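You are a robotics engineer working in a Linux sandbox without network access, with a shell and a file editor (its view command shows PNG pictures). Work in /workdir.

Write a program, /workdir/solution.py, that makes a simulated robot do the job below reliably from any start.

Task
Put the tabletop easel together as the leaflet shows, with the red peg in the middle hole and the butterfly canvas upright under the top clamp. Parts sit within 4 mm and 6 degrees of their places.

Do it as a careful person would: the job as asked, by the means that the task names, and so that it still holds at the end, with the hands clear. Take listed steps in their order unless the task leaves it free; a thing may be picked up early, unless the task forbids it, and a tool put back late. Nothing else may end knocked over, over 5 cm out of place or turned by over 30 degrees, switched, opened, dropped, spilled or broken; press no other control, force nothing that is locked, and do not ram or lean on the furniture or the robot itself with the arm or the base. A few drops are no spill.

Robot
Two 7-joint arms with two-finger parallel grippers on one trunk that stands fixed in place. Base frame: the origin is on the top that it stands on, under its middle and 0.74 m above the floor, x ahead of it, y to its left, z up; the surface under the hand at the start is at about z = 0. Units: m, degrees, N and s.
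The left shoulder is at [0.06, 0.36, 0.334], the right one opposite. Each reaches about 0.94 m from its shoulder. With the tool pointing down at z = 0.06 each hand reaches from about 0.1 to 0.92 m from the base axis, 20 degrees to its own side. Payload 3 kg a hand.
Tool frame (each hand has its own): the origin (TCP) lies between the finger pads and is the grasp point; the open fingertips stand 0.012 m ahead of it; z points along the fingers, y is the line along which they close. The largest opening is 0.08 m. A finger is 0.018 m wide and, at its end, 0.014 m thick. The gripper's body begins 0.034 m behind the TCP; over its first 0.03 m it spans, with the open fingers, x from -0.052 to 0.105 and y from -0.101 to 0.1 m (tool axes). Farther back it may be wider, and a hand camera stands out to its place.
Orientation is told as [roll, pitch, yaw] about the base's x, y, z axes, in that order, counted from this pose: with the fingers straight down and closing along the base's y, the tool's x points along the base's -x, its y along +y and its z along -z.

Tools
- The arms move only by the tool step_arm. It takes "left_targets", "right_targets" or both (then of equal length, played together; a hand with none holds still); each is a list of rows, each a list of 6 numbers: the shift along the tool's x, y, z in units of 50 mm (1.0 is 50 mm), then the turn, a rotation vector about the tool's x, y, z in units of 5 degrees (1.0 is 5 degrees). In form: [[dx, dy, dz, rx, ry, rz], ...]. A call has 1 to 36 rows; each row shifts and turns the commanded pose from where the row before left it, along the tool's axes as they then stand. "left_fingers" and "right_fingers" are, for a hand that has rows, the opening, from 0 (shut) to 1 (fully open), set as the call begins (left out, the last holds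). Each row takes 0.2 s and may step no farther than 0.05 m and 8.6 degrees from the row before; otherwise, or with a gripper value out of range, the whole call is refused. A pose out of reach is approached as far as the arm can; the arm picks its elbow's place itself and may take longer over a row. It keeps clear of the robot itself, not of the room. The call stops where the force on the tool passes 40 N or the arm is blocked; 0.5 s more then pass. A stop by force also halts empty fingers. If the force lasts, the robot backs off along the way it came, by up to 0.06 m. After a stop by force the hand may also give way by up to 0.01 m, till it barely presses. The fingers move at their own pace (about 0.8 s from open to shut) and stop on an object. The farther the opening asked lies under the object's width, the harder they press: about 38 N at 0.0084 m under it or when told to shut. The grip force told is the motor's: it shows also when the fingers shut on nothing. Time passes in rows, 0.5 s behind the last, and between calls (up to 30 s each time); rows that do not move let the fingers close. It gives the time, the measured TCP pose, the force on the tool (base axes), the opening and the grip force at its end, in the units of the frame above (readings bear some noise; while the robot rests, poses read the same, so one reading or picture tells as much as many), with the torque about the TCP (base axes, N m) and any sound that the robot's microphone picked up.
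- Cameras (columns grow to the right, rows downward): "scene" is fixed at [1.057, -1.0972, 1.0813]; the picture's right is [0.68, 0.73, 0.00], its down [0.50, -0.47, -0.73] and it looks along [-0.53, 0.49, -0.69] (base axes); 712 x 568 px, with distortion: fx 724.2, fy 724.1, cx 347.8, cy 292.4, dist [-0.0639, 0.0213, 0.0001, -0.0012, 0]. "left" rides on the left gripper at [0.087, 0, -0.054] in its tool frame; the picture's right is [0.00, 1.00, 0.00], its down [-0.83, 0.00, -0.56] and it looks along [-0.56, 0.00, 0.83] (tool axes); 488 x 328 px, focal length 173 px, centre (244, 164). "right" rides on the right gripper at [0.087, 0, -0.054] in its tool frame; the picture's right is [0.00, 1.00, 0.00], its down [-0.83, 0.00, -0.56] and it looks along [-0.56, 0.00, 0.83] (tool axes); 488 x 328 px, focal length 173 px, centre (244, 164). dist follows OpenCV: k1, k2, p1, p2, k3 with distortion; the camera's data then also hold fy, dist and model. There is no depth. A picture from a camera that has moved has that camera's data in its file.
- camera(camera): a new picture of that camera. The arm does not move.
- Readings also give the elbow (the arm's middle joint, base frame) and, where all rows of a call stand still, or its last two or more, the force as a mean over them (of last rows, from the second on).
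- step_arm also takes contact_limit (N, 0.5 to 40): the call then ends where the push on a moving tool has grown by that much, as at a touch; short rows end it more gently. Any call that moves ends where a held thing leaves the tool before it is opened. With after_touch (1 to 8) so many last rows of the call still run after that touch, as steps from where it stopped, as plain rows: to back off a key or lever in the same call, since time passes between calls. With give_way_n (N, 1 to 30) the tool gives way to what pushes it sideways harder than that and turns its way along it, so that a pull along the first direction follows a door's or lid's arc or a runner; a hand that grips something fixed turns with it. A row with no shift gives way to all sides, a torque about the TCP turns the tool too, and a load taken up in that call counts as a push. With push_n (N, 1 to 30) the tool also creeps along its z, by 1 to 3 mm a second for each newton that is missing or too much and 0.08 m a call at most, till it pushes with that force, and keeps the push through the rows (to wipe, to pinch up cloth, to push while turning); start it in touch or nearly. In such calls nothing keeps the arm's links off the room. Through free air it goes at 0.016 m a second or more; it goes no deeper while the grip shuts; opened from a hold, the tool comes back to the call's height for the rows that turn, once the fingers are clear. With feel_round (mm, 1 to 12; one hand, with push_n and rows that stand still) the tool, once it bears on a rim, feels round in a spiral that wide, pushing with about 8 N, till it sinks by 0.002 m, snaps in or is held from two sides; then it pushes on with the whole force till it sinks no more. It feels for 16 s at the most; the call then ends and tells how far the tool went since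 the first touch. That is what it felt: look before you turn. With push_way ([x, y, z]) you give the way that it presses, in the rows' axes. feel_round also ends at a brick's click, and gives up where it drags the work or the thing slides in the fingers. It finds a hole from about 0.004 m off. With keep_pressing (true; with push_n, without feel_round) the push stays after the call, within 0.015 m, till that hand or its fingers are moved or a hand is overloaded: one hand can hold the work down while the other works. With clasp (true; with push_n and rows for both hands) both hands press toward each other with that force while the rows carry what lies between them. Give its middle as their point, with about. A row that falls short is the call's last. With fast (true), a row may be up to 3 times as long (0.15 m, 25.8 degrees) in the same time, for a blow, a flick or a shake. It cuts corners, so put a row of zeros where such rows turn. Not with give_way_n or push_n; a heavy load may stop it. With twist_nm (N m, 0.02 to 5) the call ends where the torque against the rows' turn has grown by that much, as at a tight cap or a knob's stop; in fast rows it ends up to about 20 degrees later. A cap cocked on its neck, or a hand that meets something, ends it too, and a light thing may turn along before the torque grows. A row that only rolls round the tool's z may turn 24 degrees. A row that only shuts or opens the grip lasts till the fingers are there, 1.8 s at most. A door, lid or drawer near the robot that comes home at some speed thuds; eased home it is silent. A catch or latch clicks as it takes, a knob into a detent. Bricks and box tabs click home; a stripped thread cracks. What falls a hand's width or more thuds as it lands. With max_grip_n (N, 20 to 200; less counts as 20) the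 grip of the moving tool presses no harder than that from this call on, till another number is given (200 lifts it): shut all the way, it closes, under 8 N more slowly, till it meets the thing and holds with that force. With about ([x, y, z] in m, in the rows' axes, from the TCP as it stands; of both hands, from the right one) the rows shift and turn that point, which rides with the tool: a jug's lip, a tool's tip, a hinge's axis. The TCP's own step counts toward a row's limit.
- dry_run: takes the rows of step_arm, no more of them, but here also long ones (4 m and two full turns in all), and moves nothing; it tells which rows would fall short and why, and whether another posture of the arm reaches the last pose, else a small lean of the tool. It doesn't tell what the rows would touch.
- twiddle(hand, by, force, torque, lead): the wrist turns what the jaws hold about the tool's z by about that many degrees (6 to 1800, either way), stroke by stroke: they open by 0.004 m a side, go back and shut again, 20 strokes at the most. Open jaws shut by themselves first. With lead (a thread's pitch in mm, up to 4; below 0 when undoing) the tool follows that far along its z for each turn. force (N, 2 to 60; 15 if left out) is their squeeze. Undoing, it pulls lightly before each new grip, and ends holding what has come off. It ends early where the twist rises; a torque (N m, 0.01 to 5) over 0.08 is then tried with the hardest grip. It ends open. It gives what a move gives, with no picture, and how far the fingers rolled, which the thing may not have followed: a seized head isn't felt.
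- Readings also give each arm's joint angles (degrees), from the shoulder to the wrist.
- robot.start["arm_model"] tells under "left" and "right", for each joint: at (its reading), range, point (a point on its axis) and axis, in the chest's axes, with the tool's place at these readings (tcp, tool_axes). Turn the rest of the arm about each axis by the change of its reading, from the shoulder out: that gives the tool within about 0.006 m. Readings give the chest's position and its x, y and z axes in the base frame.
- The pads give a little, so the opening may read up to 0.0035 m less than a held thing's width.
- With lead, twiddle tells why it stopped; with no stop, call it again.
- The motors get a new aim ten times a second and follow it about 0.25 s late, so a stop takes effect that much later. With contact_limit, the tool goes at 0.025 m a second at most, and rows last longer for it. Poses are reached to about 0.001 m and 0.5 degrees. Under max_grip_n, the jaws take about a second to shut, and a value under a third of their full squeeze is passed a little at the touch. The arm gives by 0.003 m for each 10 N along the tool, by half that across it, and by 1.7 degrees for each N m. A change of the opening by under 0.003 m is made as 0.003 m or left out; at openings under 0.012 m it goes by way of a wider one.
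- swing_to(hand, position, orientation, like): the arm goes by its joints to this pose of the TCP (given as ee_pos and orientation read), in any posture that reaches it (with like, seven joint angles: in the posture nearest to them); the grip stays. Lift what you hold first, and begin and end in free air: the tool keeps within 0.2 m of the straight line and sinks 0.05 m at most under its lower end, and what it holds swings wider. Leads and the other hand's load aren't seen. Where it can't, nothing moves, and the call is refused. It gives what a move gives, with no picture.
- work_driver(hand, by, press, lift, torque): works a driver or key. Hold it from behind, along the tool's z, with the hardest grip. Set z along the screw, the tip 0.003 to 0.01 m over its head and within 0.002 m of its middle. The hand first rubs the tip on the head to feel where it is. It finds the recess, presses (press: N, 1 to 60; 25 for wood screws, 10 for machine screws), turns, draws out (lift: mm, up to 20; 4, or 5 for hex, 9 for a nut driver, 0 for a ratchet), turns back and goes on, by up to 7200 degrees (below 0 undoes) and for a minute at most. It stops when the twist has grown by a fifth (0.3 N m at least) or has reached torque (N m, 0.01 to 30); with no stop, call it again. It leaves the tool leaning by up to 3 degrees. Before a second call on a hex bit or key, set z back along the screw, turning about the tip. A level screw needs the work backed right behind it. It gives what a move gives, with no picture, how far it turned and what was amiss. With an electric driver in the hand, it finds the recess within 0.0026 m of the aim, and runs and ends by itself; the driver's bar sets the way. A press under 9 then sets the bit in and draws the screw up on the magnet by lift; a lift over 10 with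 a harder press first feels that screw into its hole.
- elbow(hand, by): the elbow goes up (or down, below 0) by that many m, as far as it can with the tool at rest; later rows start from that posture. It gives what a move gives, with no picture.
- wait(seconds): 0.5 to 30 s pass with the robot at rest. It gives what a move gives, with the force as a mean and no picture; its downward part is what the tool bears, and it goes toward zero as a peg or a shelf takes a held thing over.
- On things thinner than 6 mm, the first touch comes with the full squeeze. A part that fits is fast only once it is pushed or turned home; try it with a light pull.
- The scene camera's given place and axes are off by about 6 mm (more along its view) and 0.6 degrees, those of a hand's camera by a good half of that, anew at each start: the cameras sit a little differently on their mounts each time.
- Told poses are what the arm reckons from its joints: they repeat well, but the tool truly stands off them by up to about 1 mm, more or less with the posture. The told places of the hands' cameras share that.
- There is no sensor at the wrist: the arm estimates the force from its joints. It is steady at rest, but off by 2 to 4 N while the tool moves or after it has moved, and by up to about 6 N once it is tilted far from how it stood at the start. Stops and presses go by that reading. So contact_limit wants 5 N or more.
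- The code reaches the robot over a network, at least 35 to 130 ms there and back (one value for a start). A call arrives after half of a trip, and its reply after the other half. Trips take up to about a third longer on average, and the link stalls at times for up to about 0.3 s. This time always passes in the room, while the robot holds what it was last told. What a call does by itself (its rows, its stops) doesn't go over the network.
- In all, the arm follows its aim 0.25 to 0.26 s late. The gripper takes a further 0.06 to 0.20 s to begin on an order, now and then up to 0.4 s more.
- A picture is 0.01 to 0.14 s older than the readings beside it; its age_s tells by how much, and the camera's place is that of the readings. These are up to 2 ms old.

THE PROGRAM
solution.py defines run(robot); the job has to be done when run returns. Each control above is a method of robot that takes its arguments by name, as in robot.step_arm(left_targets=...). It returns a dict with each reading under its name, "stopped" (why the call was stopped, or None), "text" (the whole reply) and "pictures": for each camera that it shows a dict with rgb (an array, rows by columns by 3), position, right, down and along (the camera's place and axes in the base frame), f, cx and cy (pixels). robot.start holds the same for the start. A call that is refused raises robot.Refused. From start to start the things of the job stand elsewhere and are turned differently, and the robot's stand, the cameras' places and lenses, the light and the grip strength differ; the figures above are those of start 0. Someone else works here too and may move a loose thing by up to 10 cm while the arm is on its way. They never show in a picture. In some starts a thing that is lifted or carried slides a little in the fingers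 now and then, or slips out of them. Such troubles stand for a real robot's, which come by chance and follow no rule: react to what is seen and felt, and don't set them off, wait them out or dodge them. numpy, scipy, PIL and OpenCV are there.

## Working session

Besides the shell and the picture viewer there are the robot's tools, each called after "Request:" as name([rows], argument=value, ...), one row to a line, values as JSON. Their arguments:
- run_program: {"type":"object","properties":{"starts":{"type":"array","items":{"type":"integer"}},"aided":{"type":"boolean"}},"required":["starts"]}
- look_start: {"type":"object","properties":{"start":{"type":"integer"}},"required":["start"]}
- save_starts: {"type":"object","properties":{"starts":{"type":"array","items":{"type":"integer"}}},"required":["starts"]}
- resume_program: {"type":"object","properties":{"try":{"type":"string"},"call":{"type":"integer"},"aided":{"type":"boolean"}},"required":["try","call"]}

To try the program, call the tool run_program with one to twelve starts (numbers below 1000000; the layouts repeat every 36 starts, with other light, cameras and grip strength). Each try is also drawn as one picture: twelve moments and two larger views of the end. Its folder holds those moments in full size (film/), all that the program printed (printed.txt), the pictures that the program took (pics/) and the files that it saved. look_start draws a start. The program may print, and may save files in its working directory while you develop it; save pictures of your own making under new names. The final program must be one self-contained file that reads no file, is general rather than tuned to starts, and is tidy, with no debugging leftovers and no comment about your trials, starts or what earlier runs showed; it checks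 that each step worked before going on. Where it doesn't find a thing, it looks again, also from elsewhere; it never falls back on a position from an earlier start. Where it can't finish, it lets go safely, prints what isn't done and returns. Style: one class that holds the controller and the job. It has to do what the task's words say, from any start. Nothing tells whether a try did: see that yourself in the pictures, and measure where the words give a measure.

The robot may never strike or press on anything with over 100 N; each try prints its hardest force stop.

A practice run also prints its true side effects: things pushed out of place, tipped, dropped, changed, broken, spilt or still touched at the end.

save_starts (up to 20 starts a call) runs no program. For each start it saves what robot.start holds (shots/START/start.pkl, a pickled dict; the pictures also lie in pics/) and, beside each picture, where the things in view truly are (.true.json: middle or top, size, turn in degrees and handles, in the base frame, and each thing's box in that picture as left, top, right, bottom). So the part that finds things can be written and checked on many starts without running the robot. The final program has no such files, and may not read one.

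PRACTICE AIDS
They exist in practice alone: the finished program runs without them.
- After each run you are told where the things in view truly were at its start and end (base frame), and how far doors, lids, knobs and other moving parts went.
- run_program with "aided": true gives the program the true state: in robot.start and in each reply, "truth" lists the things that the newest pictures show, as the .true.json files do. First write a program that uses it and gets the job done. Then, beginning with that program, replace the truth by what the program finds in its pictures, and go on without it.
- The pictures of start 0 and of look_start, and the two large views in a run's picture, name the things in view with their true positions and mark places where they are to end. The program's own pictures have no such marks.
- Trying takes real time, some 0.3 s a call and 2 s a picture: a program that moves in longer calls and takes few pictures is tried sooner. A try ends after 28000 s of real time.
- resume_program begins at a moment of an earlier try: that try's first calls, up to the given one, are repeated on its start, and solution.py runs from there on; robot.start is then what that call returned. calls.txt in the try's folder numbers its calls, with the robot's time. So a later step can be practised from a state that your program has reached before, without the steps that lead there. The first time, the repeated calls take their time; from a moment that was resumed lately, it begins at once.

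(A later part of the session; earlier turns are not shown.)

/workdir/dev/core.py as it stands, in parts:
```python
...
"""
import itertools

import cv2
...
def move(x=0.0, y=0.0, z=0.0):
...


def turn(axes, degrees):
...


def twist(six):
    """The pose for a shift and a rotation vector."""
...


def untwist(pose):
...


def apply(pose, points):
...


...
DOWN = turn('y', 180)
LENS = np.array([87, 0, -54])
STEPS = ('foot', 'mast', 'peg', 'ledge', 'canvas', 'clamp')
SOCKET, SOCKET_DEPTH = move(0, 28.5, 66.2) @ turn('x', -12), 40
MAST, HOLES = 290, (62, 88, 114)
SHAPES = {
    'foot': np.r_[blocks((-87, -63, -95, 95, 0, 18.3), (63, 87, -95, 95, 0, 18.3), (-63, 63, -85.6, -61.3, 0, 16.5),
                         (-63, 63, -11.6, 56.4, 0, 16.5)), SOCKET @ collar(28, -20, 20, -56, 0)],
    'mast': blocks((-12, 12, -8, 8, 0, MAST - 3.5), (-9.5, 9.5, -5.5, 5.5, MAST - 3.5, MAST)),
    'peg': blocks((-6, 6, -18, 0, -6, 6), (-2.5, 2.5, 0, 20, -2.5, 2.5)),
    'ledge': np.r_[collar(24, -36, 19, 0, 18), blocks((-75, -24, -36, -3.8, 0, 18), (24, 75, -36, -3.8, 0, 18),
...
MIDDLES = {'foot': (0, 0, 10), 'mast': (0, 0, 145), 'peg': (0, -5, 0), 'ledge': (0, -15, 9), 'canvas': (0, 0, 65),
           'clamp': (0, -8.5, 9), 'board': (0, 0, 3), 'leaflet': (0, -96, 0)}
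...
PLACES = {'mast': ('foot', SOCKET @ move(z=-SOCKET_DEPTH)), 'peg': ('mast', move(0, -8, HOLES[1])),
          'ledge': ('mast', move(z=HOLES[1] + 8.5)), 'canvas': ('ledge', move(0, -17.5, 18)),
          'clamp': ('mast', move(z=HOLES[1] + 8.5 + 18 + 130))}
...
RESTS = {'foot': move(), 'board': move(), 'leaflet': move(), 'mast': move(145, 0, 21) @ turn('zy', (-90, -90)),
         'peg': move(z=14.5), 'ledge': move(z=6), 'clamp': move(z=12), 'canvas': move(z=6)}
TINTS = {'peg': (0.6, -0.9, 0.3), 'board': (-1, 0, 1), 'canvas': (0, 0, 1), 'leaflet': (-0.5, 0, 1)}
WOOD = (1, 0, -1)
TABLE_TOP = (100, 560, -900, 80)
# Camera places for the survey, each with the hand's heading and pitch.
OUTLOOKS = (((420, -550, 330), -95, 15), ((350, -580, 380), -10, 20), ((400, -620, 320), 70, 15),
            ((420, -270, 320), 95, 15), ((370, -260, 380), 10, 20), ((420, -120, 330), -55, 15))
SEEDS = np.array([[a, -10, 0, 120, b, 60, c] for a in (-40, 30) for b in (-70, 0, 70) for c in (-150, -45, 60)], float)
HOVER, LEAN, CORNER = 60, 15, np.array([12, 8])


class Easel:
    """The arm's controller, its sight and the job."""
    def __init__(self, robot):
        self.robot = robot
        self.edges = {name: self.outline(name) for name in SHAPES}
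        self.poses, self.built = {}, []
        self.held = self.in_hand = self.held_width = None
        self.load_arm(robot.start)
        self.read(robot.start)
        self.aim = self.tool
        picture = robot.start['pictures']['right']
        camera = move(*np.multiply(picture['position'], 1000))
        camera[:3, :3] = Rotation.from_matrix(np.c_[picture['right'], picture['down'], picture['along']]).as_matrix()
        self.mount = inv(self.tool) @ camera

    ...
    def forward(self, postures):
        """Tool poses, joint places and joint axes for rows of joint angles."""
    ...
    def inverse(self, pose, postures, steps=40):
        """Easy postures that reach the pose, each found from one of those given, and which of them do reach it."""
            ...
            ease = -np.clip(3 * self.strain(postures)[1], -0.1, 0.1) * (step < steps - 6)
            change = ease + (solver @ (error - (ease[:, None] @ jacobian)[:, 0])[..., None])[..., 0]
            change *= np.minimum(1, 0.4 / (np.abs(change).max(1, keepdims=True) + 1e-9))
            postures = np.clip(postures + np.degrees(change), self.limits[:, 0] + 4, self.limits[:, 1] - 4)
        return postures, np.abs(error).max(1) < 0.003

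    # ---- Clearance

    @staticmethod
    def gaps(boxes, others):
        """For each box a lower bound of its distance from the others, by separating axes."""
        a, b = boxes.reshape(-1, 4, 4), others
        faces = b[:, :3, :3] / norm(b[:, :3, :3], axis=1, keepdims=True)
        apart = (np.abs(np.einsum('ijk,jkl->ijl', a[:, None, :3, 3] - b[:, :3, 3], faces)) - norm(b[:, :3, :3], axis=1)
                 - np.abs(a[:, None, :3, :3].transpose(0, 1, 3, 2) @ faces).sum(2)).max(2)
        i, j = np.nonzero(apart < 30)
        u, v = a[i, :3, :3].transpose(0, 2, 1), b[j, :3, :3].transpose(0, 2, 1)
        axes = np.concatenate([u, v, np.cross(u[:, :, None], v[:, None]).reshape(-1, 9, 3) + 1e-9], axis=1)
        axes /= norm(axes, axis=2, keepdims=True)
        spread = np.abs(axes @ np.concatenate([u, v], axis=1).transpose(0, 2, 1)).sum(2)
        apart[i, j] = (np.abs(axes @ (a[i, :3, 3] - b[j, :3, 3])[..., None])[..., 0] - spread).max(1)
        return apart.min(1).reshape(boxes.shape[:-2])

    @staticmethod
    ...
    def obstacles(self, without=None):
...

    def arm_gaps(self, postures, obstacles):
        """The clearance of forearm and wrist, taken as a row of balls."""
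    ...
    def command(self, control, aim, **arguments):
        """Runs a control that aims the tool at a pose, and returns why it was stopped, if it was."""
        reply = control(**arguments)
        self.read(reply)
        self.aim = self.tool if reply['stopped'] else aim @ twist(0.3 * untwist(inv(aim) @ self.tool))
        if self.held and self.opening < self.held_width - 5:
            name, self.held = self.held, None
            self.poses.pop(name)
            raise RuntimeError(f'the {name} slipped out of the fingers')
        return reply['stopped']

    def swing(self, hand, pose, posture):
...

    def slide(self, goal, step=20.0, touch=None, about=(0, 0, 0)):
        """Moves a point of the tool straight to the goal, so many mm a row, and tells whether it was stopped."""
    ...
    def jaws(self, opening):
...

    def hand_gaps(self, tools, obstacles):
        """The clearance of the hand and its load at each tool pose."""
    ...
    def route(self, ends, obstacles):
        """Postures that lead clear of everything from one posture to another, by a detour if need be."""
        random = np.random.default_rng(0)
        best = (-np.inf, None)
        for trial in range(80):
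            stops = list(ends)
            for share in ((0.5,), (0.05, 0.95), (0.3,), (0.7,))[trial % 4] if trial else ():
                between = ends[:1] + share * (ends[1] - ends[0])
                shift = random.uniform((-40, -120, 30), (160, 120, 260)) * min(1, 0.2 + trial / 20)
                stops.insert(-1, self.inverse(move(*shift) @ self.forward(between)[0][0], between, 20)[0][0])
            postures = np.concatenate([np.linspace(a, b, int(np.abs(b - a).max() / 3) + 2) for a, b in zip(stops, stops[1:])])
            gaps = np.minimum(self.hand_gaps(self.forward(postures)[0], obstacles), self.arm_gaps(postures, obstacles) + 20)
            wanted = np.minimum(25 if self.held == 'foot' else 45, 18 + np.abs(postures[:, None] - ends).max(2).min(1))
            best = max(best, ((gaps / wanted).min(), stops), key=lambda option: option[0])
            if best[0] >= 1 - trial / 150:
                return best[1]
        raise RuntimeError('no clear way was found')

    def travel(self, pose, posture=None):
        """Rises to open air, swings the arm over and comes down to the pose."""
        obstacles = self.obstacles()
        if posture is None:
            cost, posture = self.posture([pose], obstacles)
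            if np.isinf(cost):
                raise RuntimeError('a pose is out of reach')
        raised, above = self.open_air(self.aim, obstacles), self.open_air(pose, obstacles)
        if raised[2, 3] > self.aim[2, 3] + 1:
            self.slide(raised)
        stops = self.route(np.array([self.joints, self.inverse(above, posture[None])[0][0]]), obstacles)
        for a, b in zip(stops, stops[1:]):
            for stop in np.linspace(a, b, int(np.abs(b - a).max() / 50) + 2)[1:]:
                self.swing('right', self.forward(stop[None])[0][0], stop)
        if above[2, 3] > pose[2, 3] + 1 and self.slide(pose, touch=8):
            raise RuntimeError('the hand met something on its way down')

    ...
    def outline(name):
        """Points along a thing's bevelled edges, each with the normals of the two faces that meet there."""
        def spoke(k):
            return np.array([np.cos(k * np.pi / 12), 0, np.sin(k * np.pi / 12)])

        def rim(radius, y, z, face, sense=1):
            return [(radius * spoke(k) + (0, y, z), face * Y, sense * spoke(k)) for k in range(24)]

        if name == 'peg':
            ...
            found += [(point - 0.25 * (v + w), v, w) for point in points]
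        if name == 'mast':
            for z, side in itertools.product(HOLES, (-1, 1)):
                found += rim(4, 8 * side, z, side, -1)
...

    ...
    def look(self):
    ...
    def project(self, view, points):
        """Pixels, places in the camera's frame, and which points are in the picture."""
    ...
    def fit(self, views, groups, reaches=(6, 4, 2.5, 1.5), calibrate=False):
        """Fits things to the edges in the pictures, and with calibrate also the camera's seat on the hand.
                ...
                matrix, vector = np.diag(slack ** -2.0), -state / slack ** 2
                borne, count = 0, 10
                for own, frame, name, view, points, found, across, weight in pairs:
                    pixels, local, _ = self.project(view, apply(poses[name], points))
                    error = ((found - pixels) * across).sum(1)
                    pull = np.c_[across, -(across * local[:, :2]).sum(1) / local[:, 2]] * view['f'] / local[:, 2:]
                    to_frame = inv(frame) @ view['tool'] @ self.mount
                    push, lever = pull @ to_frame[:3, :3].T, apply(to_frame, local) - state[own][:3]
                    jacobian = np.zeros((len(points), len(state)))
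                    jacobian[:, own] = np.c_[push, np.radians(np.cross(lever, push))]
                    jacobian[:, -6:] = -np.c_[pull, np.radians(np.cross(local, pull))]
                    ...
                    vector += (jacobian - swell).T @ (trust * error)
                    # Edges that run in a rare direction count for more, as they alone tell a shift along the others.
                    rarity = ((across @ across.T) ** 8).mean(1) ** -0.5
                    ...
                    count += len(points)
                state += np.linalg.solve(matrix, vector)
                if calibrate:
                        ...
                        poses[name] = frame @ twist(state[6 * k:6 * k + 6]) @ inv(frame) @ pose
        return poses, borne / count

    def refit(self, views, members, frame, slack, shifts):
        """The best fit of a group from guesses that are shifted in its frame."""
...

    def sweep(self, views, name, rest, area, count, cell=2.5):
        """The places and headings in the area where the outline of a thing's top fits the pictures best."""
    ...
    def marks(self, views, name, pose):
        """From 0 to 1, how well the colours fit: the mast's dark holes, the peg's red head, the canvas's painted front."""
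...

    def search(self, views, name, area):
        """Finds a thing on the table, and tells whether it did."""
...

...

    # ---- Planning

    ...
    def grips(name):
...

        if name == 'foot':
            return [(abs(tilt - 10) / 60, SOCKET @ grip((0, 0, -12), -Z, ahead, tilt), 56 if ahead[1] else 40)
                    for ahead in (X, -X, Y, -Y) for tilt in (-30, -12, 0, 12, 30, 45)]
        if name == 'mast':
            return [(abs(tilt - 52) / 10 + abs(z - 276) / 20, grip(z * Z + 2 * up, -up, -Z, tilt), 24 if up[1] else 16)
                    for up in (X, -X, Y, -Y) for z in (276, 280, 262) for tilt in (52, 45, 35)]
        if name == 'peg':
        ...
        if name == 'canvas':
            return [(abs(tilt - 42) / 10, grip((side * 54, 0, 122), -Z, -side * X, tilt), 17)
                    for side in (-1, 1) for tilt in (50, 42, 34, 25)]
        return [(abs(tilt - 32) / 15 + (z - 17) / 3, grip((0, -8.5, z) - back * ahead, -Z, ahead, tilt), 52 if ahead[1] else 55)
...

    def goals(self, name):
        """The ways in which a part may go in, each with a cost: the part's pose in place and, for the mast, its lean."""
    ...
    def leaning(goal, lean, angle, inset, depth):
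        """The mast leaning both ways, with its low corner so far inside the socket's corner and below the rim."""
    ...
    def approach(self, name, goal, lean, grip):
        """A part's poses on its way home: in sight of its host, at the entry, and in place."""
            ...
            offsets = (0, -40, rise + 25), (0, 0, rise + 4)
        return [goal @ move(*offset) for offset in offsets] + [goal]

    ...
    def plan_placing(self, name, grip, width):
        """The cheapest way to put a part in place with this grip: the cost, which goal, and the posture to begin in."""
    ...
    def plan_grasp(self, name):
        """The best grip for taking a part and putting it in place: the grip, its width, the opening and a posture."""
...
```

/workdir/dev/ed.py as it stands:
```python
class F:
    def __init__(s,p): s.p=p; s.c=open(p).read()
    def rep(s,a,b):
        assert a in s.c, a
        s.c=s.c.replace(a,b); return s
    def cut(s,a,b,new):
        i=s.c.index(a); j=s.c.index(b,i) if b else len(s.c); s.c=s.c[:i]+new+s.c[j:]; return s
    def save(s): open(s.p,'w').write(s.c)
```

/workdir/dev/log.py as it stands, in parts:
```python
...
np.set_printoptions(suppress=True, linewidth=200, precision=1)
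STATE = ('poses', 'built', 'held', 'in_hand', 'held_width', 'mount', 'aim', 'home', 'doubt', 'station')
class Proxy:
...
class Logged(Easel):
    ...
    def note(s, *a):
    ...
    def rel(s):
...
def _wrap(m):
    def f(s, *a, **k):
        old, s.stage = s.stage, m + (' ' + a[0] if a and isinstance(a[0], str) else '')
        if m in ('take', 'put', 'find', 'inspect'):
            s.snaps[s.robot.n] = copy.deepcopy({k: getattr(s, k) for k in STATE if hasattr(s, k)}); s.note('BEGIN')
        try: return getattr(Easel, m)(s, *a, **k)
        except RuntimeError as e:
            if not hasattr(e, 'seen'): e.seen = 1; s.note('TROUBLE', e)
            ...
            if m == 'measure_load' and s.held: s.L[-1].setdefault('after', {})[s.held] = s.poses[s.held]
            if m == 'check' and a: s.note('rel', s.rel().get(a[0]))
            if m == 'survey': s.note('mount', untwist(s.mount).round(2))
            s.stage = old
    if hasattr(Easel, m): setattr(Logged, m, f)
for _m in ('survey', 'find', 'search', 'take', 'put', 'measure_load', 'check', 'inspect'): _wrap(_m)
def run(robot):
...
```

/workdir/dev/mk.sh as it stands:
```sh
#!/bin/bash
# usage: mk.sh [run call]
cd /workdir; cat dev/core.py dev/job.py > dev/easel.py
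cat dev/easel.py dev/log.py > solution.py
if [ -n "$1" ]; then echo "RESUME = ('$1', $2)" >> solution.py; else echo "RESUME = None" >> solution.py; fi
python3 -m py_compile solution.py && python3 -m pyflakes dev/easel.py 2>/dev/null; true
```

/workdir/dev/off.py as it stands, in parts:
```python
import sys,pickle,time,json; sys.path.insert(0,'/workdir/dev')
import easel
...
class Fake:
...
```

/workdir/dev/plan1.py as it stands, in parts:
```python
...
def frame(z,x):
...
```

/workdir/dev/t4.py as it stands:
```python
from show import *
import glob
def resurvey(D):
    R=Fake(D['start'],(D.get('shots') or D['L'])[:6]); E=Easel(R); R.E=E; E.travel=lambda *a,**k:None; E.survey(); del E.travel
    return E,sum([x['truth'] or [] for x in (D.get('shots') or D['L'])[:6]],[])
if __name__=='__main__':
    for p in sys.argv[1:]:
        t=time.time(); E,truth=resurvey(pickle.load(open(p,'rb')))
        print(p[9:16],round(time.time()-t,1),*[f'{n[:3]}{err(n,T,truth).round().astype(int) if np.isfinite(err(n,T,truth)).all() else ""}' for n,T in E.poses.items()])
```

View /workdir/v/m.png

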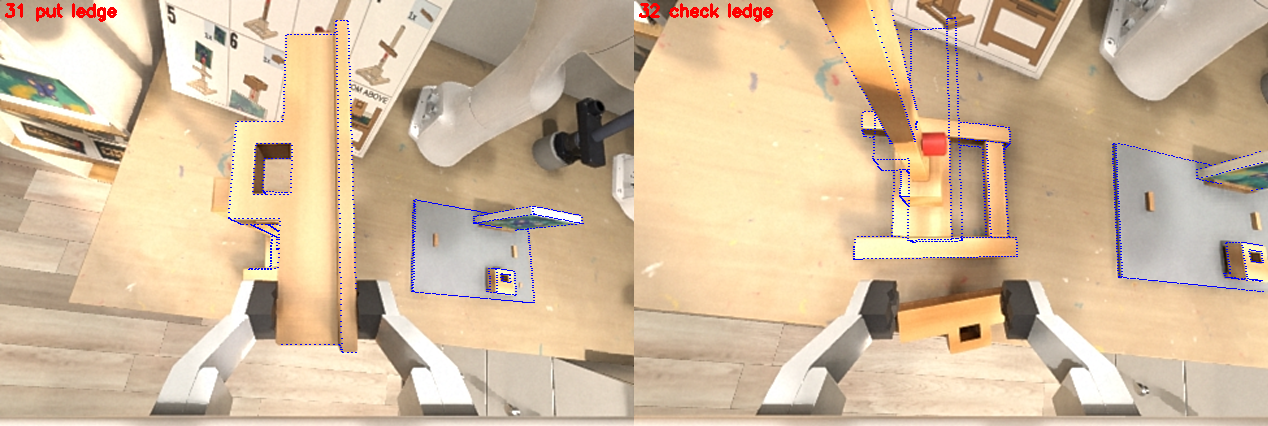

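```bash
cd /workdir; cp dev/core.py dev/core_v3.py; cp dev/job.py dev/job_v3.py
cat > dev/t20.py <<'E'
from show import *
D,E,view=load('020_start52'); P=D['snaps'][min(D['snaps'])]['poses']
for n in ('mast','peg','canvas'): print(n,untwist(inv(P['board'])@P[n]@inv(RESTS[n])))
E
python3 dev/t20.py
cat > /tmp/e.py <<'E'
import sys; sys.path.insert(0,'/workdir/dev')
from ed import F
f=F('/workdir/dev/core.py')
f.rep("""        self.poses, self.built = {}, []
        self.held = self.in_hand = self.held_width = None
""","""        self.poses, self.built = {}, []
        self.held = self.in_hand = self.held_width = self.pickup = None
        self.misses, self.easel_lost = 0, False
        self.random = np.random.default_rng(0)
""")
f.rep("""        reply = control(**arguments)
""","""        try:
            reply = control(**arguments)
        except self.robot.Refused as refusal:
            raise RuntimeError(f'the arm refused a move: {refusal}') from refusal
""")
f.cut("        random = np.random.default_rng(0)\n        best","    def travel",'''        best = (np.inf, None)
        for trial in range(120):
            stops = list(ends)
            for share in ((0.5,), (0.05, 0.95), (0.3,), (0.7,))[trial % 4] if trial else ():
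                between = ends[:1] + share * (ends[1] - ends[0])
                shift = self.random.uniform((-40, -120, 30), (160, 120, 260)) * min(1, 0.2 + trial / 20)
                stops.insert(-1, self.inverse(move(*shift) @ self.forward(between)[0][0], between, 20)[0][0])
            postures = np.concatenate([np.linspace(a, b, int(np.abs(b - a).max() / 3) + 2) for a, b in zip(stops, stops[1:])])
            gaps = np.minimum(self.hand_gaps(self.forward(postures)[0], obstacles), self.arm_gaps(postures, obstacles) + 20)
            near_ends = np.minimum(gaps[[0, -1]] - 2, 18) + 0.7 * np.abs(postures[:, None] - ends).max(2)
            wanted = np.minimum(near_ends.min(1), 25 if self.held == 'foot' else 45)
            best = min(best, (((wanted - gaps) / np.maximum(wanted, 15)).max(), stops), key=lambda option: option[0])
            if best[0] <= trial / 200:
                return best[1]
        raise RuntimeError('no clear way was found')

''')
f.rep("""                borne, count = 0, 10
""","")
f.cut("                    # Edges that run in a rare","                state += np.linalg","")
f.rep("""        return poses, borne / count
""","""        borne, count = 0, 10
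        for _, _, name, view, points, found, across, weight in pairs:
            error = ((found - self.project(view, apply(poses[name], points))[0]) * across).sum(1)
            # Edges that run in a rare direction count for more, as they alone tell a shift along the others.
            rarity = (((across @ across[::len(across) // 100 + 1].T) ** 8).mean(1) + 0.002) ** -0.5
            borne += len(points) * np.average(weight * np.exp(-0.5 * (error / 0.6) ** 2), weights=rarity)
            count += len(points)
        return poses, borne / count
""")
f.cut("    @staticmethod\n    def lying","    def sweep",'''    @staticmethod
    def lying(name, pose, give=0):
        """The group for a thing that lies on the table, with at least so much give in its height and tilt."""
        height, tilt = {'ledge': (4, 8), 'clamp': (4, 8), 'canvas': (2, 2), 'peg': (0.3, 0.2)}.get(name, (1, 0.2))
        tilt = tilt if name == 'peg' else max(tilt, give / 2)
        return {name: pose}, move(*apply(pose, MIDDLES[name])), (10, 10, max(height, give), tilt, tilt, 8)

''')
f.cut("    def search(","    # ---- Planning",'''    def search(self, views, name, rests, give=0):
        """Finds a part in its berth or anywhere on the table, resting in one of these ways, and tells whether it did."""
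        guesses = [guess for rest in rests for guess in self.sweep(views, name, rest, TABLE_TOP, 8)]
        if name in BERTHS:
            guesses += [self.poses['board'] @ turn('z', spin) @ BERTHS[name] @ RESTS[name] for spin in (0, 180)]
        if name == 'canvas':
            guesses += [guess @ turn('z', 180) for guess in guesses]
        others = np.concatenate([pose @ SHAPES[other] for other, pose in self.poses.items() if other not in [name] + self.built[1:]])
        options = [(0.4, None)]
        for guess in guesses:
            poses, support = self.fit(views, [self.lying(name, guess, give)], (4, 3, 2, 1.5))
            if self.gaps(poses[name] @ SHAPES[name], others).min() > -5:
                options.append((support * (0.6 + 0.4 * self.marks(views, name, poses[name])), poses[name]))
        pose = max(options, key=lambda option: option[0])[1]
        if pose is not None:
            self.poses[name] = pose
        return pose is not None

    def look_round(self, outlooks, rise=0):
        """A view from each outlook that can be reached, raised by at least so much and out of the way of things."""
        views = []
        for place, heading, pitch in outlooks:
            lowest = move(*place) @ turn('yz', (pitch, heading)) @ DOWN @ move(*-LENS)
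            poses = np.array([move(z=height) @ lowest for height in range(rise, 200, 30)])
            for pose in poses[self.hand_gaps(poses, self.obstacles()) > 30][:1]:
                try:
                    self.travel(pose)
                    views.append(self.look())
                except RuntimeError as trouble:
                    print(f'An outlook is left out: {trouble}.')
        return views

    def survey(self, rise):
        """Looks over the table from six sides, finds what is there and measures how the camera sits."""
        self.poses = {}
        views = self.look_round(OUTLOOKS, rise)
        if len(views) < 4:
            return False
        groups = [self.lying(name, self.sweep(views, name, RESTS[name], TABLE_TOP, 1)[0]) for name in ('board', 'foot')]
        self.poses = self.fit(views, groups, (8, 6, 4, 3, 2, 1.5), calibrate=True)[0]
        # Only the leaflet's lower edge is matched, which may be off lengthwise: so it is taken to be longer.
        self.poses['leaflet'] = self.sweep(views, 'leaflet', RESTS['leaflet'], TABLE_BACK, 1)[0] @ np.diag([1.7, 1, 1, 1])
        for name in ('canvas', 'mast', 'ledge', 'clamp', 'peg'):
            self.search(views, name, [RESTS[name]])
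        groups = [self.lying(name, pose) for name, pose in self.poses.items() if name != 'leaflet']
        poses, support = self.fit(views, groups, (2, 1.5), calibrate=True)
        self.poses.update(poses)
        self.probe(f'survey {support:.2f}')
        # The board's outline is the same both ways round, but the parts in their berths tell which it is.
        if sum(apply(inv(poses['board']) @ poses[name], MIDDLES[name]) @ BERTHS[name][:3, 3] for name in BERTHS if name in poses) < 0:
            self.poses['board'] = poses['board'] @ turn('z', 180)
        return support > 0.45

''')
f.rep("TABLE_TOP = (100, 560, -900, 80)\n","TABLE_TOP, TABLE_BACK = (100, 560, -900, 80), (-150, 250, -950, -500)\n")
f.rep("TINTS = {","BERTHS = {'mast': move(0, 15), 'peg': move(120, -55), 'canvas': move(60, 80)}\nTINTS = {")
f.rep("SOCKET @ grip((0, 0, -12)","SOCKET @ grip((0, 0, -17)")
f.rep("""            return [(abs(tilt - 52) / 10 + abs(z - 276) / 20, grip(z * Z + 2 * up, -up, -Z, tilt), 24 if up[1] else 16)
                    for up in (X, -X, Y, -Y) for z in (276, 280, 262) for tilt in (52, 45, 35)]""",
"""            return [(abs(tilt - 52) / 10 + abs(z - 276) / 20 + high / 3, grip(z * Z + high * up, -up, -Z, tilt), 24 if up[1] else 16)
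                    for up in (X, -X, Y, -Y) for z in (276, 280, 262) for tilt in (52, 45, 35) for high in (2, 7.5)]""")
f.rep("""            return [(abs(tilt - 42) / 10, grip((side * 54, 0, 122), -Z, -side * X, tilt), 17)
                    for side in (-1, 1) for tilt in (50, 42, 34, 25)]""",
"""            return [(abs(tilt - 42) / 10 + (18 - inset) / 8, grip((side * (65 - inset), 0, 131 - inset), -Z, -side * X, tilt), 17)
                    for side in (-1, 1) for tilt in (50, 42, 34, 25) for inset in (18, 10)]""")
f.cut("        if name == 'mast':\n            entry = self.leaning","        return [goal @ move(*offset)",'''        back = 20 * (self.misses % 2)
        if name == 'mast':
            entry = self.leaning(goal, lean, LEAN, 5, -8)
            return [move(*(goal @ grip)[:2, 2] * -(60 + back), 25) @ entry, entry, goal]
        if name == 'foot':
            offsets = (0, 0, 30), (0, 0, 30)
        elif name == 'peg':
            offsets = (0, -26, 0) - (65 + back) * grip[:3, 2], (0, -22, 0) - 25 * grip[:3, 2]
        elif name == 'canvas':
            offsets = (0, -45 - back, 25), (0, -1, 12)
        else:
            rise = MAST - PLACES[name][1][2, 3]
            offsets = (0, -90 - back, rise + 12), (0, 0, rise + 4)
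''')
f.save()
E
python3 /tmp/e.py
cat > dev/job.py <<'E'
    # ---- Keeping track

    def find(self, name, near, rise=0):
        """Looks for a part from above, first round a place and then over the whole table."""
        self.jaws(80)
        close = [((np.clip(near[0], 350, 480), near[1] + side * 50, 330), -side * 45, 15) for side in (-1, 1)]
        views = []
        for outlooks in (close, OUTLOOKS):
            views += self.look_round(outlooks, rise)
            if views and self.search(views, name, [RESTS[name]] + FALLEN.get(name, []), 5):
                return
        raise LookupError(f'the {name} is not to be found')

    def find_easel(self):
        """Looks for the foot from over the mast's height; what is built on it goes with it."""
        foot = self.poses['foot']
        self.find('foot', foot[:3, 3], 130)
        self.poses.update({part: self.poses['foot'] @ inv(foot) @ self.poses[part] for part in self.built[1:]})
        self.easel_lost = False

    def measure_load(self, view):
        """Measures how the held part sits in the fingers, where it may have slid or swung."""
        name, load = self.held, {self.held: self.tool @ self.in_hand}
        slack = (0.8, 1.5, 1.5, 0.2, 0.7, 0.2) if name == 'peg' else (1, 1, 1, 0.5, 1, 0.5)
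        poses, support = self.fit([view], [(load, self.tool, slack)], (4, 3, 2.5, 2, 1.5, 1.5))
        # The peg's head hides its shaft, so a peg that has slid cannot be measured anew.
        if name != 'peg':
            downs = -self.pickup[0][2, :3], -self.tool[2, :3]
            slides = [0 * Z, -5 * downs[0]] + [far * down for far in (5, 10) for down in downs]
            shifts = [(x, 0, z, 0, pitch, 0) for x, _, z in slides for pitch in (0, -6, 6, -13, 13)]
            slid, better = self.refit([view], load, self.tool, (4, 1, 4, 1, 6, 1), shifts)
            self.probe(f'load {support:.2f} {better:.2f}')
            if better > support + 0.08:
                poses, support = slid, better
        self.probe(f'slid {untwist(inv(self.tool) @ poses[name] @ inv(self.in_hand))} {support:.2f}')
        if support < SEEN:
            raise RuntimeError(f'the {name} has shifted in the fingers')
        self.poses.update(poses)
        self.in_hand = inv(self.tool) @ poses[name]

    def measure_easel(self, view):
        """Measures where the easel stands and how its mast leans, and tells whether it is still about there."""
        foot, slack = self.poses['foot'], (4, 4, 0.5, 0.1, 0.1, 2)
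        level = move(*foot[:2, 3]) @ turn('z', np.degrees(np.arctan2(foot[1, 0], foot[0, 0])))
        easel = {part: level @ inv(foot) @ self.poses[part] for part in self.built}
        poses, support = self.fit([view], [(easel, level, slack)])
        if support < 0.6 or self.misses:
            shifts = [(x, y, 0, 0, 0, yaw) for x in (0, -7, 7) for y in (0, -7, 7, 14) for yaw in (0, -4, 4)]
            shifted, better = self.refit([view], easel, level, slack, shifts)
            if better > support + 0.06:
                poses, support = shifted, better
        self.easel_lost = support < SEEN + 0.07
        if not self.easel_lost:
            self.poses.update(poses)
            if 'mast' in easel:
                upper, socket = {part: poses[part] for part in self.built[1:]}, poses['foot'] @ SOCKET @ move(z=-20)
                self.poses.update(self.fit([view], [(upper, socket, (0.1, 0.1, 0.1, 1, 1, 1))])[0])
        return not self.easel_lost

    def measure_part(self, view, name):
        """Looks for a part at its place: its pose, whether it is seen, and its error as a share of what is allowed."""
        host, place = PLACES[name]
        goal = self.poses[host] @ place
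        slack = {'mast': (0.3, 0.3, 0.5, 1, 1, 1), 'peg': (0.5, 3, 0.5, 1, 0.1, 1),
                 'canvas': (4, 2, 0.5, 1, 0.3, 1.5)}.get(name, (0.5, 0.5, 2, 1, 1, 1))
        poses, support = self.fit([view], [({name: goal}, goal, slack)])
        off = inv(goal) @ poses[name]
        error = max(norm(apply(off, MIDDLES[name]) - MIDDLES[name]) / 4, norm(untwist(off)[3:]) / 6)
        self.probe(f'misplacement {name} {error:.2f} {support:.2f}')
        return poses[name], support > SEEN, error

    def front_views(self):
        """Views of the whole easel from in front of it, taken one by one as they are wanted."""
        for side in (-110, 0):
            x, y, _ = self.poses['foot'][:3, :3] @ (side, -230, 0)
            yield from self.look_round([(self.poses['foot'][:3, 3] + (x, y, 330), np.degrees(np.arctan2(-y, -x)), -15)])

    # ---- The job

    def take(self, name):
        """Grips a part and lifts it, looking again on the way down in case it has been moved."""
        grip, width, opening, posture = self.plan_grasp(name)
        self.jaws(opening)
        self.travel(move(z=HOVER) @ self.poses[name] @ grip, posture)
        views, group = [], self.lying(name, self.poses[name], 2)
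        for rise in (25, 0, None):
            views.append(self.look())
            poses = self.fit(views, [group], (6, 4, 2.5, 1.5, 1.5))[0]
            shift = norm(apply(poses[name], MIDDLES[name]) - apply(self.poses[name], MIDDLES[name]))
            if self.fit(views[-1:], [(poses, group[1], [0.2] * 6)], (1.5,))[1] < 0.3 or shift > (4 if views[1:] else 8):
                raise RuntimeError(f'the {name} is not where it was')
            self.poses.update(poses)
            if rise is not None and self.slide(move(z=rise) @ self.poses[name] @ grip, 4, touch=7):
                raise RuntimeError(f'the fingers met something on their way to the {name}')
        self.pickup = self.aim, posture, self.poses[name]
        off = untwist(inv(self.poses[name] @ grip) @ self.tool) * (1, 0, 1, 0, 1, 0)
        self.close_on(name, width, inv(grip @ twist(off)))
        if self.slide(move(z=20 if name == 'foot' else HOVER) @ self.aim, 10):
            raise RuntimeError(f'the {name} does not come free')

    def close_on(self, name, width, in_hand):
        self.jaws(0)
        if not -4.5 < self.opening - width < 2.5:
            raise RuntimeError(f'the fingers did not close on the {name}')
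        self.held, self.held_width, self.in_hand = name, self.opening, in_hand

    def let_go(self, retreat):
        self.held = None
        self.jaws(self.opening + 14)
        self.slide(retreat, 10)

    def set_down(self, depth):
        """Lowers the hand by so much or until its load bears, and lets go."""
        goal = move(z=-depth) @ self.aim
        if self.slide(goal, 2, touch=5):
            self.slide(goal, 2, touch=8)
        self.let_go(move(z=HOVER) @ self.aim)

    def put_back(self):
        name, (tool, posture, pose) = self.held, self.pickup
        self.travel(move(z=HOVER) @ tool, posture)
        self.slide(move(z=20) @ tool, 4, touch=8)
        self.set_down(self.aim[2, 3] - tool[2, 3] + 1)
        self.poses[name] = pose

    def carry(self, pose, step, touch=None, about=(0, 0, 0)):
        """Moves the held part to a pose, and tells whether it was stopped."""
        return self.slide(pose @ inv(self.in_hand), step, touch, apply(self.in_hand, about))

    def held_point(self, frame, point=(0, 0, 0)):
        """Where a point of the held part is in a frame."""
        return apply(inv(frame) @ self.tool @ self.in_hand, point)

    def lower(self, goal, stages, seat=3.5):
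        """Lowers the held part along its axis, each stage to a height over the goal, and tells how high it ends.

        A touch within the seat ends it. Higher up a light touch may be only friction, so it tries again a little harder.
        """
        for height, step in stages:
            for touch in (5, 7, 10):
                stopped = self.carry(goal @ move(z=height), step, touch)
                self.probe(f'lower {height} {self.held_point(goal)} {stopped}')
                if not stopped or self.held_point(goal)[2] < seat:
                    break
            if stopped:
                break
        return self.held_point(goal)[2]

    def tip_in(self, goal, lean):
        """Sets the leaning mast's low corner into the socket, draws it into the socket's corner and rights it there."""
        corner, inset = (*lean * CORNER, 0), (5, 7.5, 3)[self.misses % 3]
        self.carry(self.leaning(goal, lean, LEAN, inset, 10), 1.5, 5)
        depth = SOCKET_DEPTH - self.held_point(goal, corner)[2] - 0.3
        self.probe(f'depth {depth:.1f}')
        self.carry(self.leaning(goal, lean, LEAN, inset - 9, depth), 1.5)
        self.carry(self.leaning(goal, lean, 0, inset - 9, depth), 8, about=corner)
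        height = SOCKET_DEPTH - depth - 10
        return (self.lower(self.leaning(goal, lean, 0, inset - 8, SOCKET_DEPTH), [(height, 1.5)]) < height + 3
                and abs(self.lower(self.leaning(goal, lean, 0, inset - 6.5, SOCKET_DEPTH), [(8, 4), (-9, 1.5)], 6)) < 6)

    def plug_in(self, goal):
        """Pushes the peg in. The easel gives way to a peg that misses the hole, so it has to be seen to stay put."""
        mast = self.poses['mast']
        self.poses.update(self.fit([self.look()], [({'mast': mast}, goal, (1, 0.1, 1.5, 0.1, 0.1, 0.1))], (2.5, 2, 1.5, 1.5))[0])
        spiral = 0.5 * np.sqrt(self.misses) * np.exp(2.4j * self.misses)
        goal = self.poses['mast'] @ move(spiral.imag, 0, -spiral.real) @ inv(mast) @ goal
        easel = {part: self.poses[part] for part in self.built}
        self.carry(goal @ move(y=-25), 4)
        for short in (13, 1):
            self.carry(goal @ move(y=-short), 1.5)
            poses, support = self.fit([self.look()], [(easel, goal, (1.5, 1.5, 1.5, 1, 1, 1))], (4, 2.5, 1.5))
            tip = self.held_point(poses['mast'] @ PLACES['peg'][1], (0, 20, 0))
            self.probe(f'tip {tip} {support:.2f}')
            if support < 0.42 or tip[1] < 20 - short - 3:
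                return False
        return True

    def bring(self, name):
        """Carries the held part into sight of its place and measures both: the goal, the lean and the entry."""
        cost, index, posture = self.plan_placing(name, inv(self.in_hand), self.held_width)
        if np.isinf(cost):
            raise RuntimeError(f'the {name} cannot reach its place as it is held')
        self.travel(self.approach(name, *self.goals(name)[index][1:], inv(self.in_hand))[0] @ inv(self.in_hand), posture)
        if self.built:
            view = self.look()
            self.measure_load(view)
            if not self.measure_easel(view):
                raise RuntimeError('the easel is not where it was')
        _, goal, lean = self.goals(name)[index]
        return goal, lean, self.approach(name, goal, lean, inv(self.in_hand))[1]

    def stand_foot(self):
        """Stands the foot where the arm can reach all round it."""
        goal = self.bring('foot')[0]
        self.lower(goal, [(-4, 1.5)])
        self.poses['foot'] = goal
        self.let_go(self.aim @ move(z=-HOVER))
        poses, support = self.fit([self.look()], [({'foot': goal}, goal, (3, 3, 0.5, 0.2, 0.2, 2))])
        if support < SEEN:
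            raise RuntimeError('the foot does not stand where it was put')
        self.poses.update(poses)

    def put(self, name):
        """Brings the held part to its place. It lets go only once the part is felt or seen to be home."""
        goal, lean, entry = self.bring(name)
        if self.carry(entry, 10, 8):
            raise RuntimeError(f'the {name} met something on its way')
        if name == 'mast':
            seated = self.tip_in(goal, lean)
        elif name == 'peg':
            seated = self.plug_in(goal)
        else:
            stages = [] if name == 'canvas' else [((inv(goal) @ entry)[2, 3] - 12, 1.5), (5, 5)]
            seated = abs(self.lower(goal, stages + [(-8, 1.5)])) < 4.5
        if not (seated and self.release(name, goal)):
            axis = -goal[:3, 1] if name == 'peg' else goal[:3, 2]
            self.slide(move(*axis * (axis @ (entry - self.tool @ self.in_hand)[:3, 3] + 5)) @ self.aim, 4)
            raise RuntimeError(f'the {name} did not go into its place')

    def release(self, name, goal):
        """Lets go and looks whether the part sits in its place. If it sits badly, it takes hold of it again."""
        host, place = PLACES[name]
        tool, posture, width, spin = self.aim, self.joints, self.held_width, inv(self.poses[host] @ place) @ goal
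        self.poses[name] = goal
        self.let_go(tool @ move(z=-HOVER))
        for view in itertools.chain([self.look()], self.front_views()):
            self.measure_easel(view)
            pose, seen, error = self.measure_part(view, name)
            if seen and error < 0.8:
                self.poses[name] = pose if name in ('mast', 'canvas') else self.poses[host] @ place
                return True
        if not seen:
            raise RuntimeError(f'the {name} did not stay in its place')
        self.travel(tool @ move(z=-HOVER), posture)
        self.slide(tool, 4, touch=7)
        self.close_on(name, width, inv(self.tool) @ pose @ spin)
        return False

    def build(self, name):
        """Does one step of the leaflet, making good whatever goes wrong on the way."""
        self.misses = 0
        for _ in range(TRIES):
            try:
                if self.held and self.misses % 2 == 0:
                    self.put_back()
                if name not in self.poses:
                    self.let_go(move(z=HOVER) @ self.aim)
                    self.find(name, self.tool[:3, 3])
                if not self.held:
                    if self.easel_lost:
                        self.find_easel()
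                    self.take(name)
                if name == 'foot':
                    self.stand_foot()
                else:
                    self.put(name)
                self.built.append(name)
                return
            except RuntimeError as trouble:
                print(f'Setback: {trouble}.')
                self.probe('entry')
                if self.held:
                    self.misses += 1
                else:
                    self.poses.pop(name, None)
        raise RuntimeError(f'the {name} would not go into its place')

    def inspect(self):
        """Steps back and looks at the finished easel: the parts that are not seen to be in their places."""
        doubtful = STEPS[1:]
        for view in self.front_views():
            self.measure_easel(view)
            verdicts = {name: self.measure_part(view, name) for name in doubtful}
            doubtful = [name for name, (_, seen, error) in verdicts.items() if not seen or error > 1]
            if not doubtful:
                break
        return doubtful

    def probe(self, text):
        pass

    def prepare(self):
        self.swing('left', move(550, 170, 550) @ DOWN, (22, 0, 0, 85, 0, 95, 22))
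        if not any(self.survey(rise) for rise in (0, 40, 80)):
            raise LookupError('the board and the foot are not to be found')

    def give_up(self):
        """Puts down what the hand holds: where it came from or, failing that, straight below."""
        try:
            if self.held:
                self.put_back()
        except RuntimeError:
            self.set_down(self.tool[2, 3])

    def run(self):
        try:
            self.prepare()
            for name in STEPS[len(self.built):]:
                self.build(name)
        except (RuntimeError, LookupError) as trouble:
            self.give_up()
            print(f'Stopped: {trouble}. Not in place: {", ".join(STEPS[len(self.built):])}.')
            return
        doubtful = self.inspect()
        print(f'Put together, but not seen to be in place: {", ".join(doubtful)}.' if doubtful else 'The easel is put together.')


def run(robot):
    Easel(robot).run()
E
python3 - <<'E'
import sys; sys.path.insert(0,'/workdir/dev')
from ed import F
f=F('/workdir/dev/core.py')
f.rep("HOVER, LEAN, CORNER = 60, 15, np.array([12, 8])\n","HOVER, LEAN, CORNER = 60, 15, np.array([12, 8])\nTRIES, SEEN = 14, 0.33\n")
f.rep("BERTHS = {","FALLEN = {'mast': [move(145, 0, 11) @ turn('zy', (-90, -90)), move(145, 0, 15) @ turn('y', -90)], 'peg': [move(z=8.5)]}\nBERTHS = {")
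f.save()
f=F('/workdir/dev/log.py')
f.rep("'home', 'doubt', 'station')","'pickup', 'misses', 'easel_lost')")
f.rep("if m in ('take', 'put', 'find', 'inspect'):","if m in ('take', 'put', 'find', 'inspect', 'stand_foot'):")
f.rep("            if m == 'check' and a: s.note('rel', s.rel().get(a[0]))\n","")
f.rep("'measure_load', 'check', 'inspect')","'measure_load', 'release', 'inspect', 'stand_foot', 'put_back')")
f.rep("        except RuntimeError as e:","        except (RuntimeError, LookupError) as e:")
f.save()
E
dev/mk.sh; python3 dev/t4.py runs/020_start{51,52,50}/log.pkl
```

```text
mast [  0.6  14.8   0.4  -0.4   0.3 179.9]
peg [120.4 -55.    0.5  -0.2  -0.   -1.1]
canvas [60.6 80.8 -0.3  0.4  0.2  0.2]Traceback (most recent call last):
  File "/workdir/dev/t4.py", line 8, in <module>
    t=time.time(); E,truth=resurvey(pickle.load(open(p,'rb')))
                           ~~~~~~~~^^^^^^^^^^^^^^^^^^^^^^^^^^^
  File "/workdir/dev/t4.py", line 4, in resurvey
    R=Fake(D['start'],(D.get('shots') or D['L'])[:6]); E=Easel(R); R.E=E; E.travel=lambda *a,**k:None; E.survey(); del E.travel
                                                                                                       ~~~~~~~~^^
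TypeError: Easel.survey() missing 1 required positional argument: 'rise'
```

```bash
cd /workdir; python3 - <<'E'
import sys; sys.path.insert(0,'/workdir/dev')
from ed import F
f=F('/workdir/dev/core.py')
f.rep("'mast': move(0, 15), 'peg'","'mast': move(0, 15) @ turn('z', 180), 'peg'")
f.rep("import itertools\n","import contextlib\nimport itertools\n")
f.save()
f=F('/workdir/dev/job.py')
f.cut("        try:\n            if self.held:\n                self.put_back()\n        except RuntimeError:","    def run(self)","""        for way in (self.put_back, lambda: self.set_down(self.tool[2, 3])):
            if self.held:
                with contextlib.suppress(RuntimeError):
                    way()

""")
f.save()
f=F('/workdir/dev/t4.py')
f.rep("E.survey();","E.probe=lambda t:print(t,end=' '); E.survey(0);")
f.save()
E
dev/mk.sh; python3 dev/t4.py runs/020_start{51,52,50,54}/log.pkl runs/007_start{36,43}/survey.pkl
cat > dev/t21.py <<'E'
from off import *
# routes from the start posture through the survey
for s in range(36):
    st=pickle.load(open(f'shots/{s}/start.pkl','rb')); E=Easel(Fake(st)); n=[0]
    def swing(h,pose,q): E.tool=E.aim=pose; E.joints=q; n[0]+=1
    def slide(goal,*a,**k): E.joints=E.inverse(goal,E.joints[None])[0][0]; E.tool=E.aim=goal
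    E.swing=swing; E.slide=slide; E.look=lambda:1; t=time.time()
    print(s,len(E.look_round(OUTLOOKS)),n[0],round(time.time()-t,1),end=' | ')
D=pickle.load(open('runs/020_start49/log.pkl','rb')); E=Easel(Fake(D['start'])); E.swing=swing; E.slide=slide; E.look=lambda:1; print(len(E.look_round(OUTLOOKS)))
E
python3 dev/t21.py
```

```text
survey 0.70 start51 5.9 boa[0 0 1 0] foo[-1  0 -1  0] lea[-3  4  0  0] can[0 0 0 0] mas[0 0 0 0] cla[0 0 0 0] peg[-1  0  1 -2]
survey 0.67 start52 6.7 boa[ 1  0 -1  0] foo[0 0 0 0] lea[-4  0  0  1] can[ 0  0 -1  0] mas[0 0 0 0] led[ 0  0 -1  0] cla[ 0 -1  0  0] peg[ 0  0 -1 -1]
survey 0.75 start50 6.3 boa[1 0 0 0] foo[ 0  0 -1  0] lea[-4 -4  0  0] can[ 0  1 -1  0] mas[ 0  0 -1  0] led[ 0  0 -1  0] cla[0 0 0 0] peg[ 1  1  0 -2]
survey 0.79 start54 6.0 boa[0 0 0 0] foo[ 0  0 -1  0] lea[ 0 -2  0  0] can[ 0  1 -1  0] mas[0 0 0 0] led[ 0  1 -1  0] cla[0 0 0 0] peg[-1  0  0 -1]
survey 0.77 start36 6.0 boa[ 0 -1  0  0] foo[-2  0 -2  0] lea[-2 -6  0  0] can[1 0 0 0] mas[1 0 0 0] led[ 0  0 -1  0] cla[-1 -1  0  0] peg[ 0  0  0 -2]
survey 0.75 start43 6.4 boa[ 0  0  1 -1] foo[-1  0  0  0] lea[-2 -6  0  0] can[-1  1 -1  0] mas[ 0  0 -1  0] led[0 0 0 1] cla[0 0 1 0] peg[ 0  0  0 -2]
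0 6 11 0.2 | 1 6 11 0.2 | 2 6 11 0.2 | 3 6 11 0.1 | 4 6 11 0.2 | 5 6 11 0.2 | 6 6 11 0.1 | 7 6 11 0.2 | 8 6 11 0.2 | 9 6 11 0.2 | 10 6 11 0.2 | 11 6 11 0.1 | 12 6 11 0.1 | 13 6 11 0.1 | 14 6 11 0.1 | 15 6 11 0.1 | 16 6 11 0.2 | 17 6 11 0.1 | 18 6 11 0.1 | 19 6 11 0.1 | 20 6 11 0.2 | 21 6 11 0.2 | 22 6 11 0.1 | 23 6 11 0.1 | 24 6 11 0.1 | 25 6 10 0.1 | 26 6 11 0.1 | 27 6 11 0.2 | 28 6 11 0.1 | 29 6 11 0.2 | 30 6 10 0.1 | 31 6 11 0.1 | 32 6 11 0.2 | 33 6 11 0.2 | 34 6 11 0.2 | 35 6 11 0.2 | 6
```

```bash
cd /workdir; cat > dev/t22.py <<'E'
from t4 import *
D=pickle.load(open(sys.argv[1],'rb')); n=sys.argv[2]
E,truth=resurvey(D); R=Fake(D['start'],(D.get('shots') or D['L'])[:6]); R.E=E; E.robot=R; views=[E.look() for _ in range(6)]
print([t for t in truth if t['name']==NAMES[n]][0])
others=np.concatenate([T@SHAPES[k] for k,T in E.poses.items() if k!=n])
for g in E.sweep(views,n,RESTS[n],TABLE_TOP,8):
    P,s=E.fit(views,[E.lying(n,g)],(4,3,2,1.5)); print(err(n,g,truth),err(n,P[n],truth),round(s,2),E.gaps(P[n]@SHAPES[n],others).min().round(1))
E
python3 dev/t22.py runs/020_start51/log.pkl ledge
```

```text
survey 0.70 {'name': 'canvas ledge', 'centre': [0.424, -0.358, 0.018], 'size': [0.15, 0.055, 0.025], 'yaw': -156.0, 'tilt': 5, 'foot_top_z': [-0.001, 0.037]}
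[-130.6   76.9    0.5 -121.6] [-128.6   76.6   -0.3 -122.6] 0.22 -14.1
[-125.6  106.9    0.5 -121.6] [-124.   105.4   -3.1 -121.9] 0.24 -8.7
[-123.2  221.     0.5 -127.5] [-124.6  220.8    2.5 -127.2] 0.16 -16.6
[-99.8  74.6   0.5  54.8] [-101.8   80.9   -2.8   55.1] 0.19 -19.3
[-135.  -205.4    0.5  148.9] [-136.5 -206.2   -3.2  149.3] 0.36 -19.9
[ -20.6  189.5    0.5 -104. ] [ -20.5  187.3    0.7 -104.1] 0.17 -15.0
[-74.  259.5   0.5 156. ] [-77.9 259.   -6.1 155.6] 0.16 -12.2
[-97.3  94.6   0.5  54.8] [-97.7 100.6  -1.8  54.2] 0.18 -21.4
```

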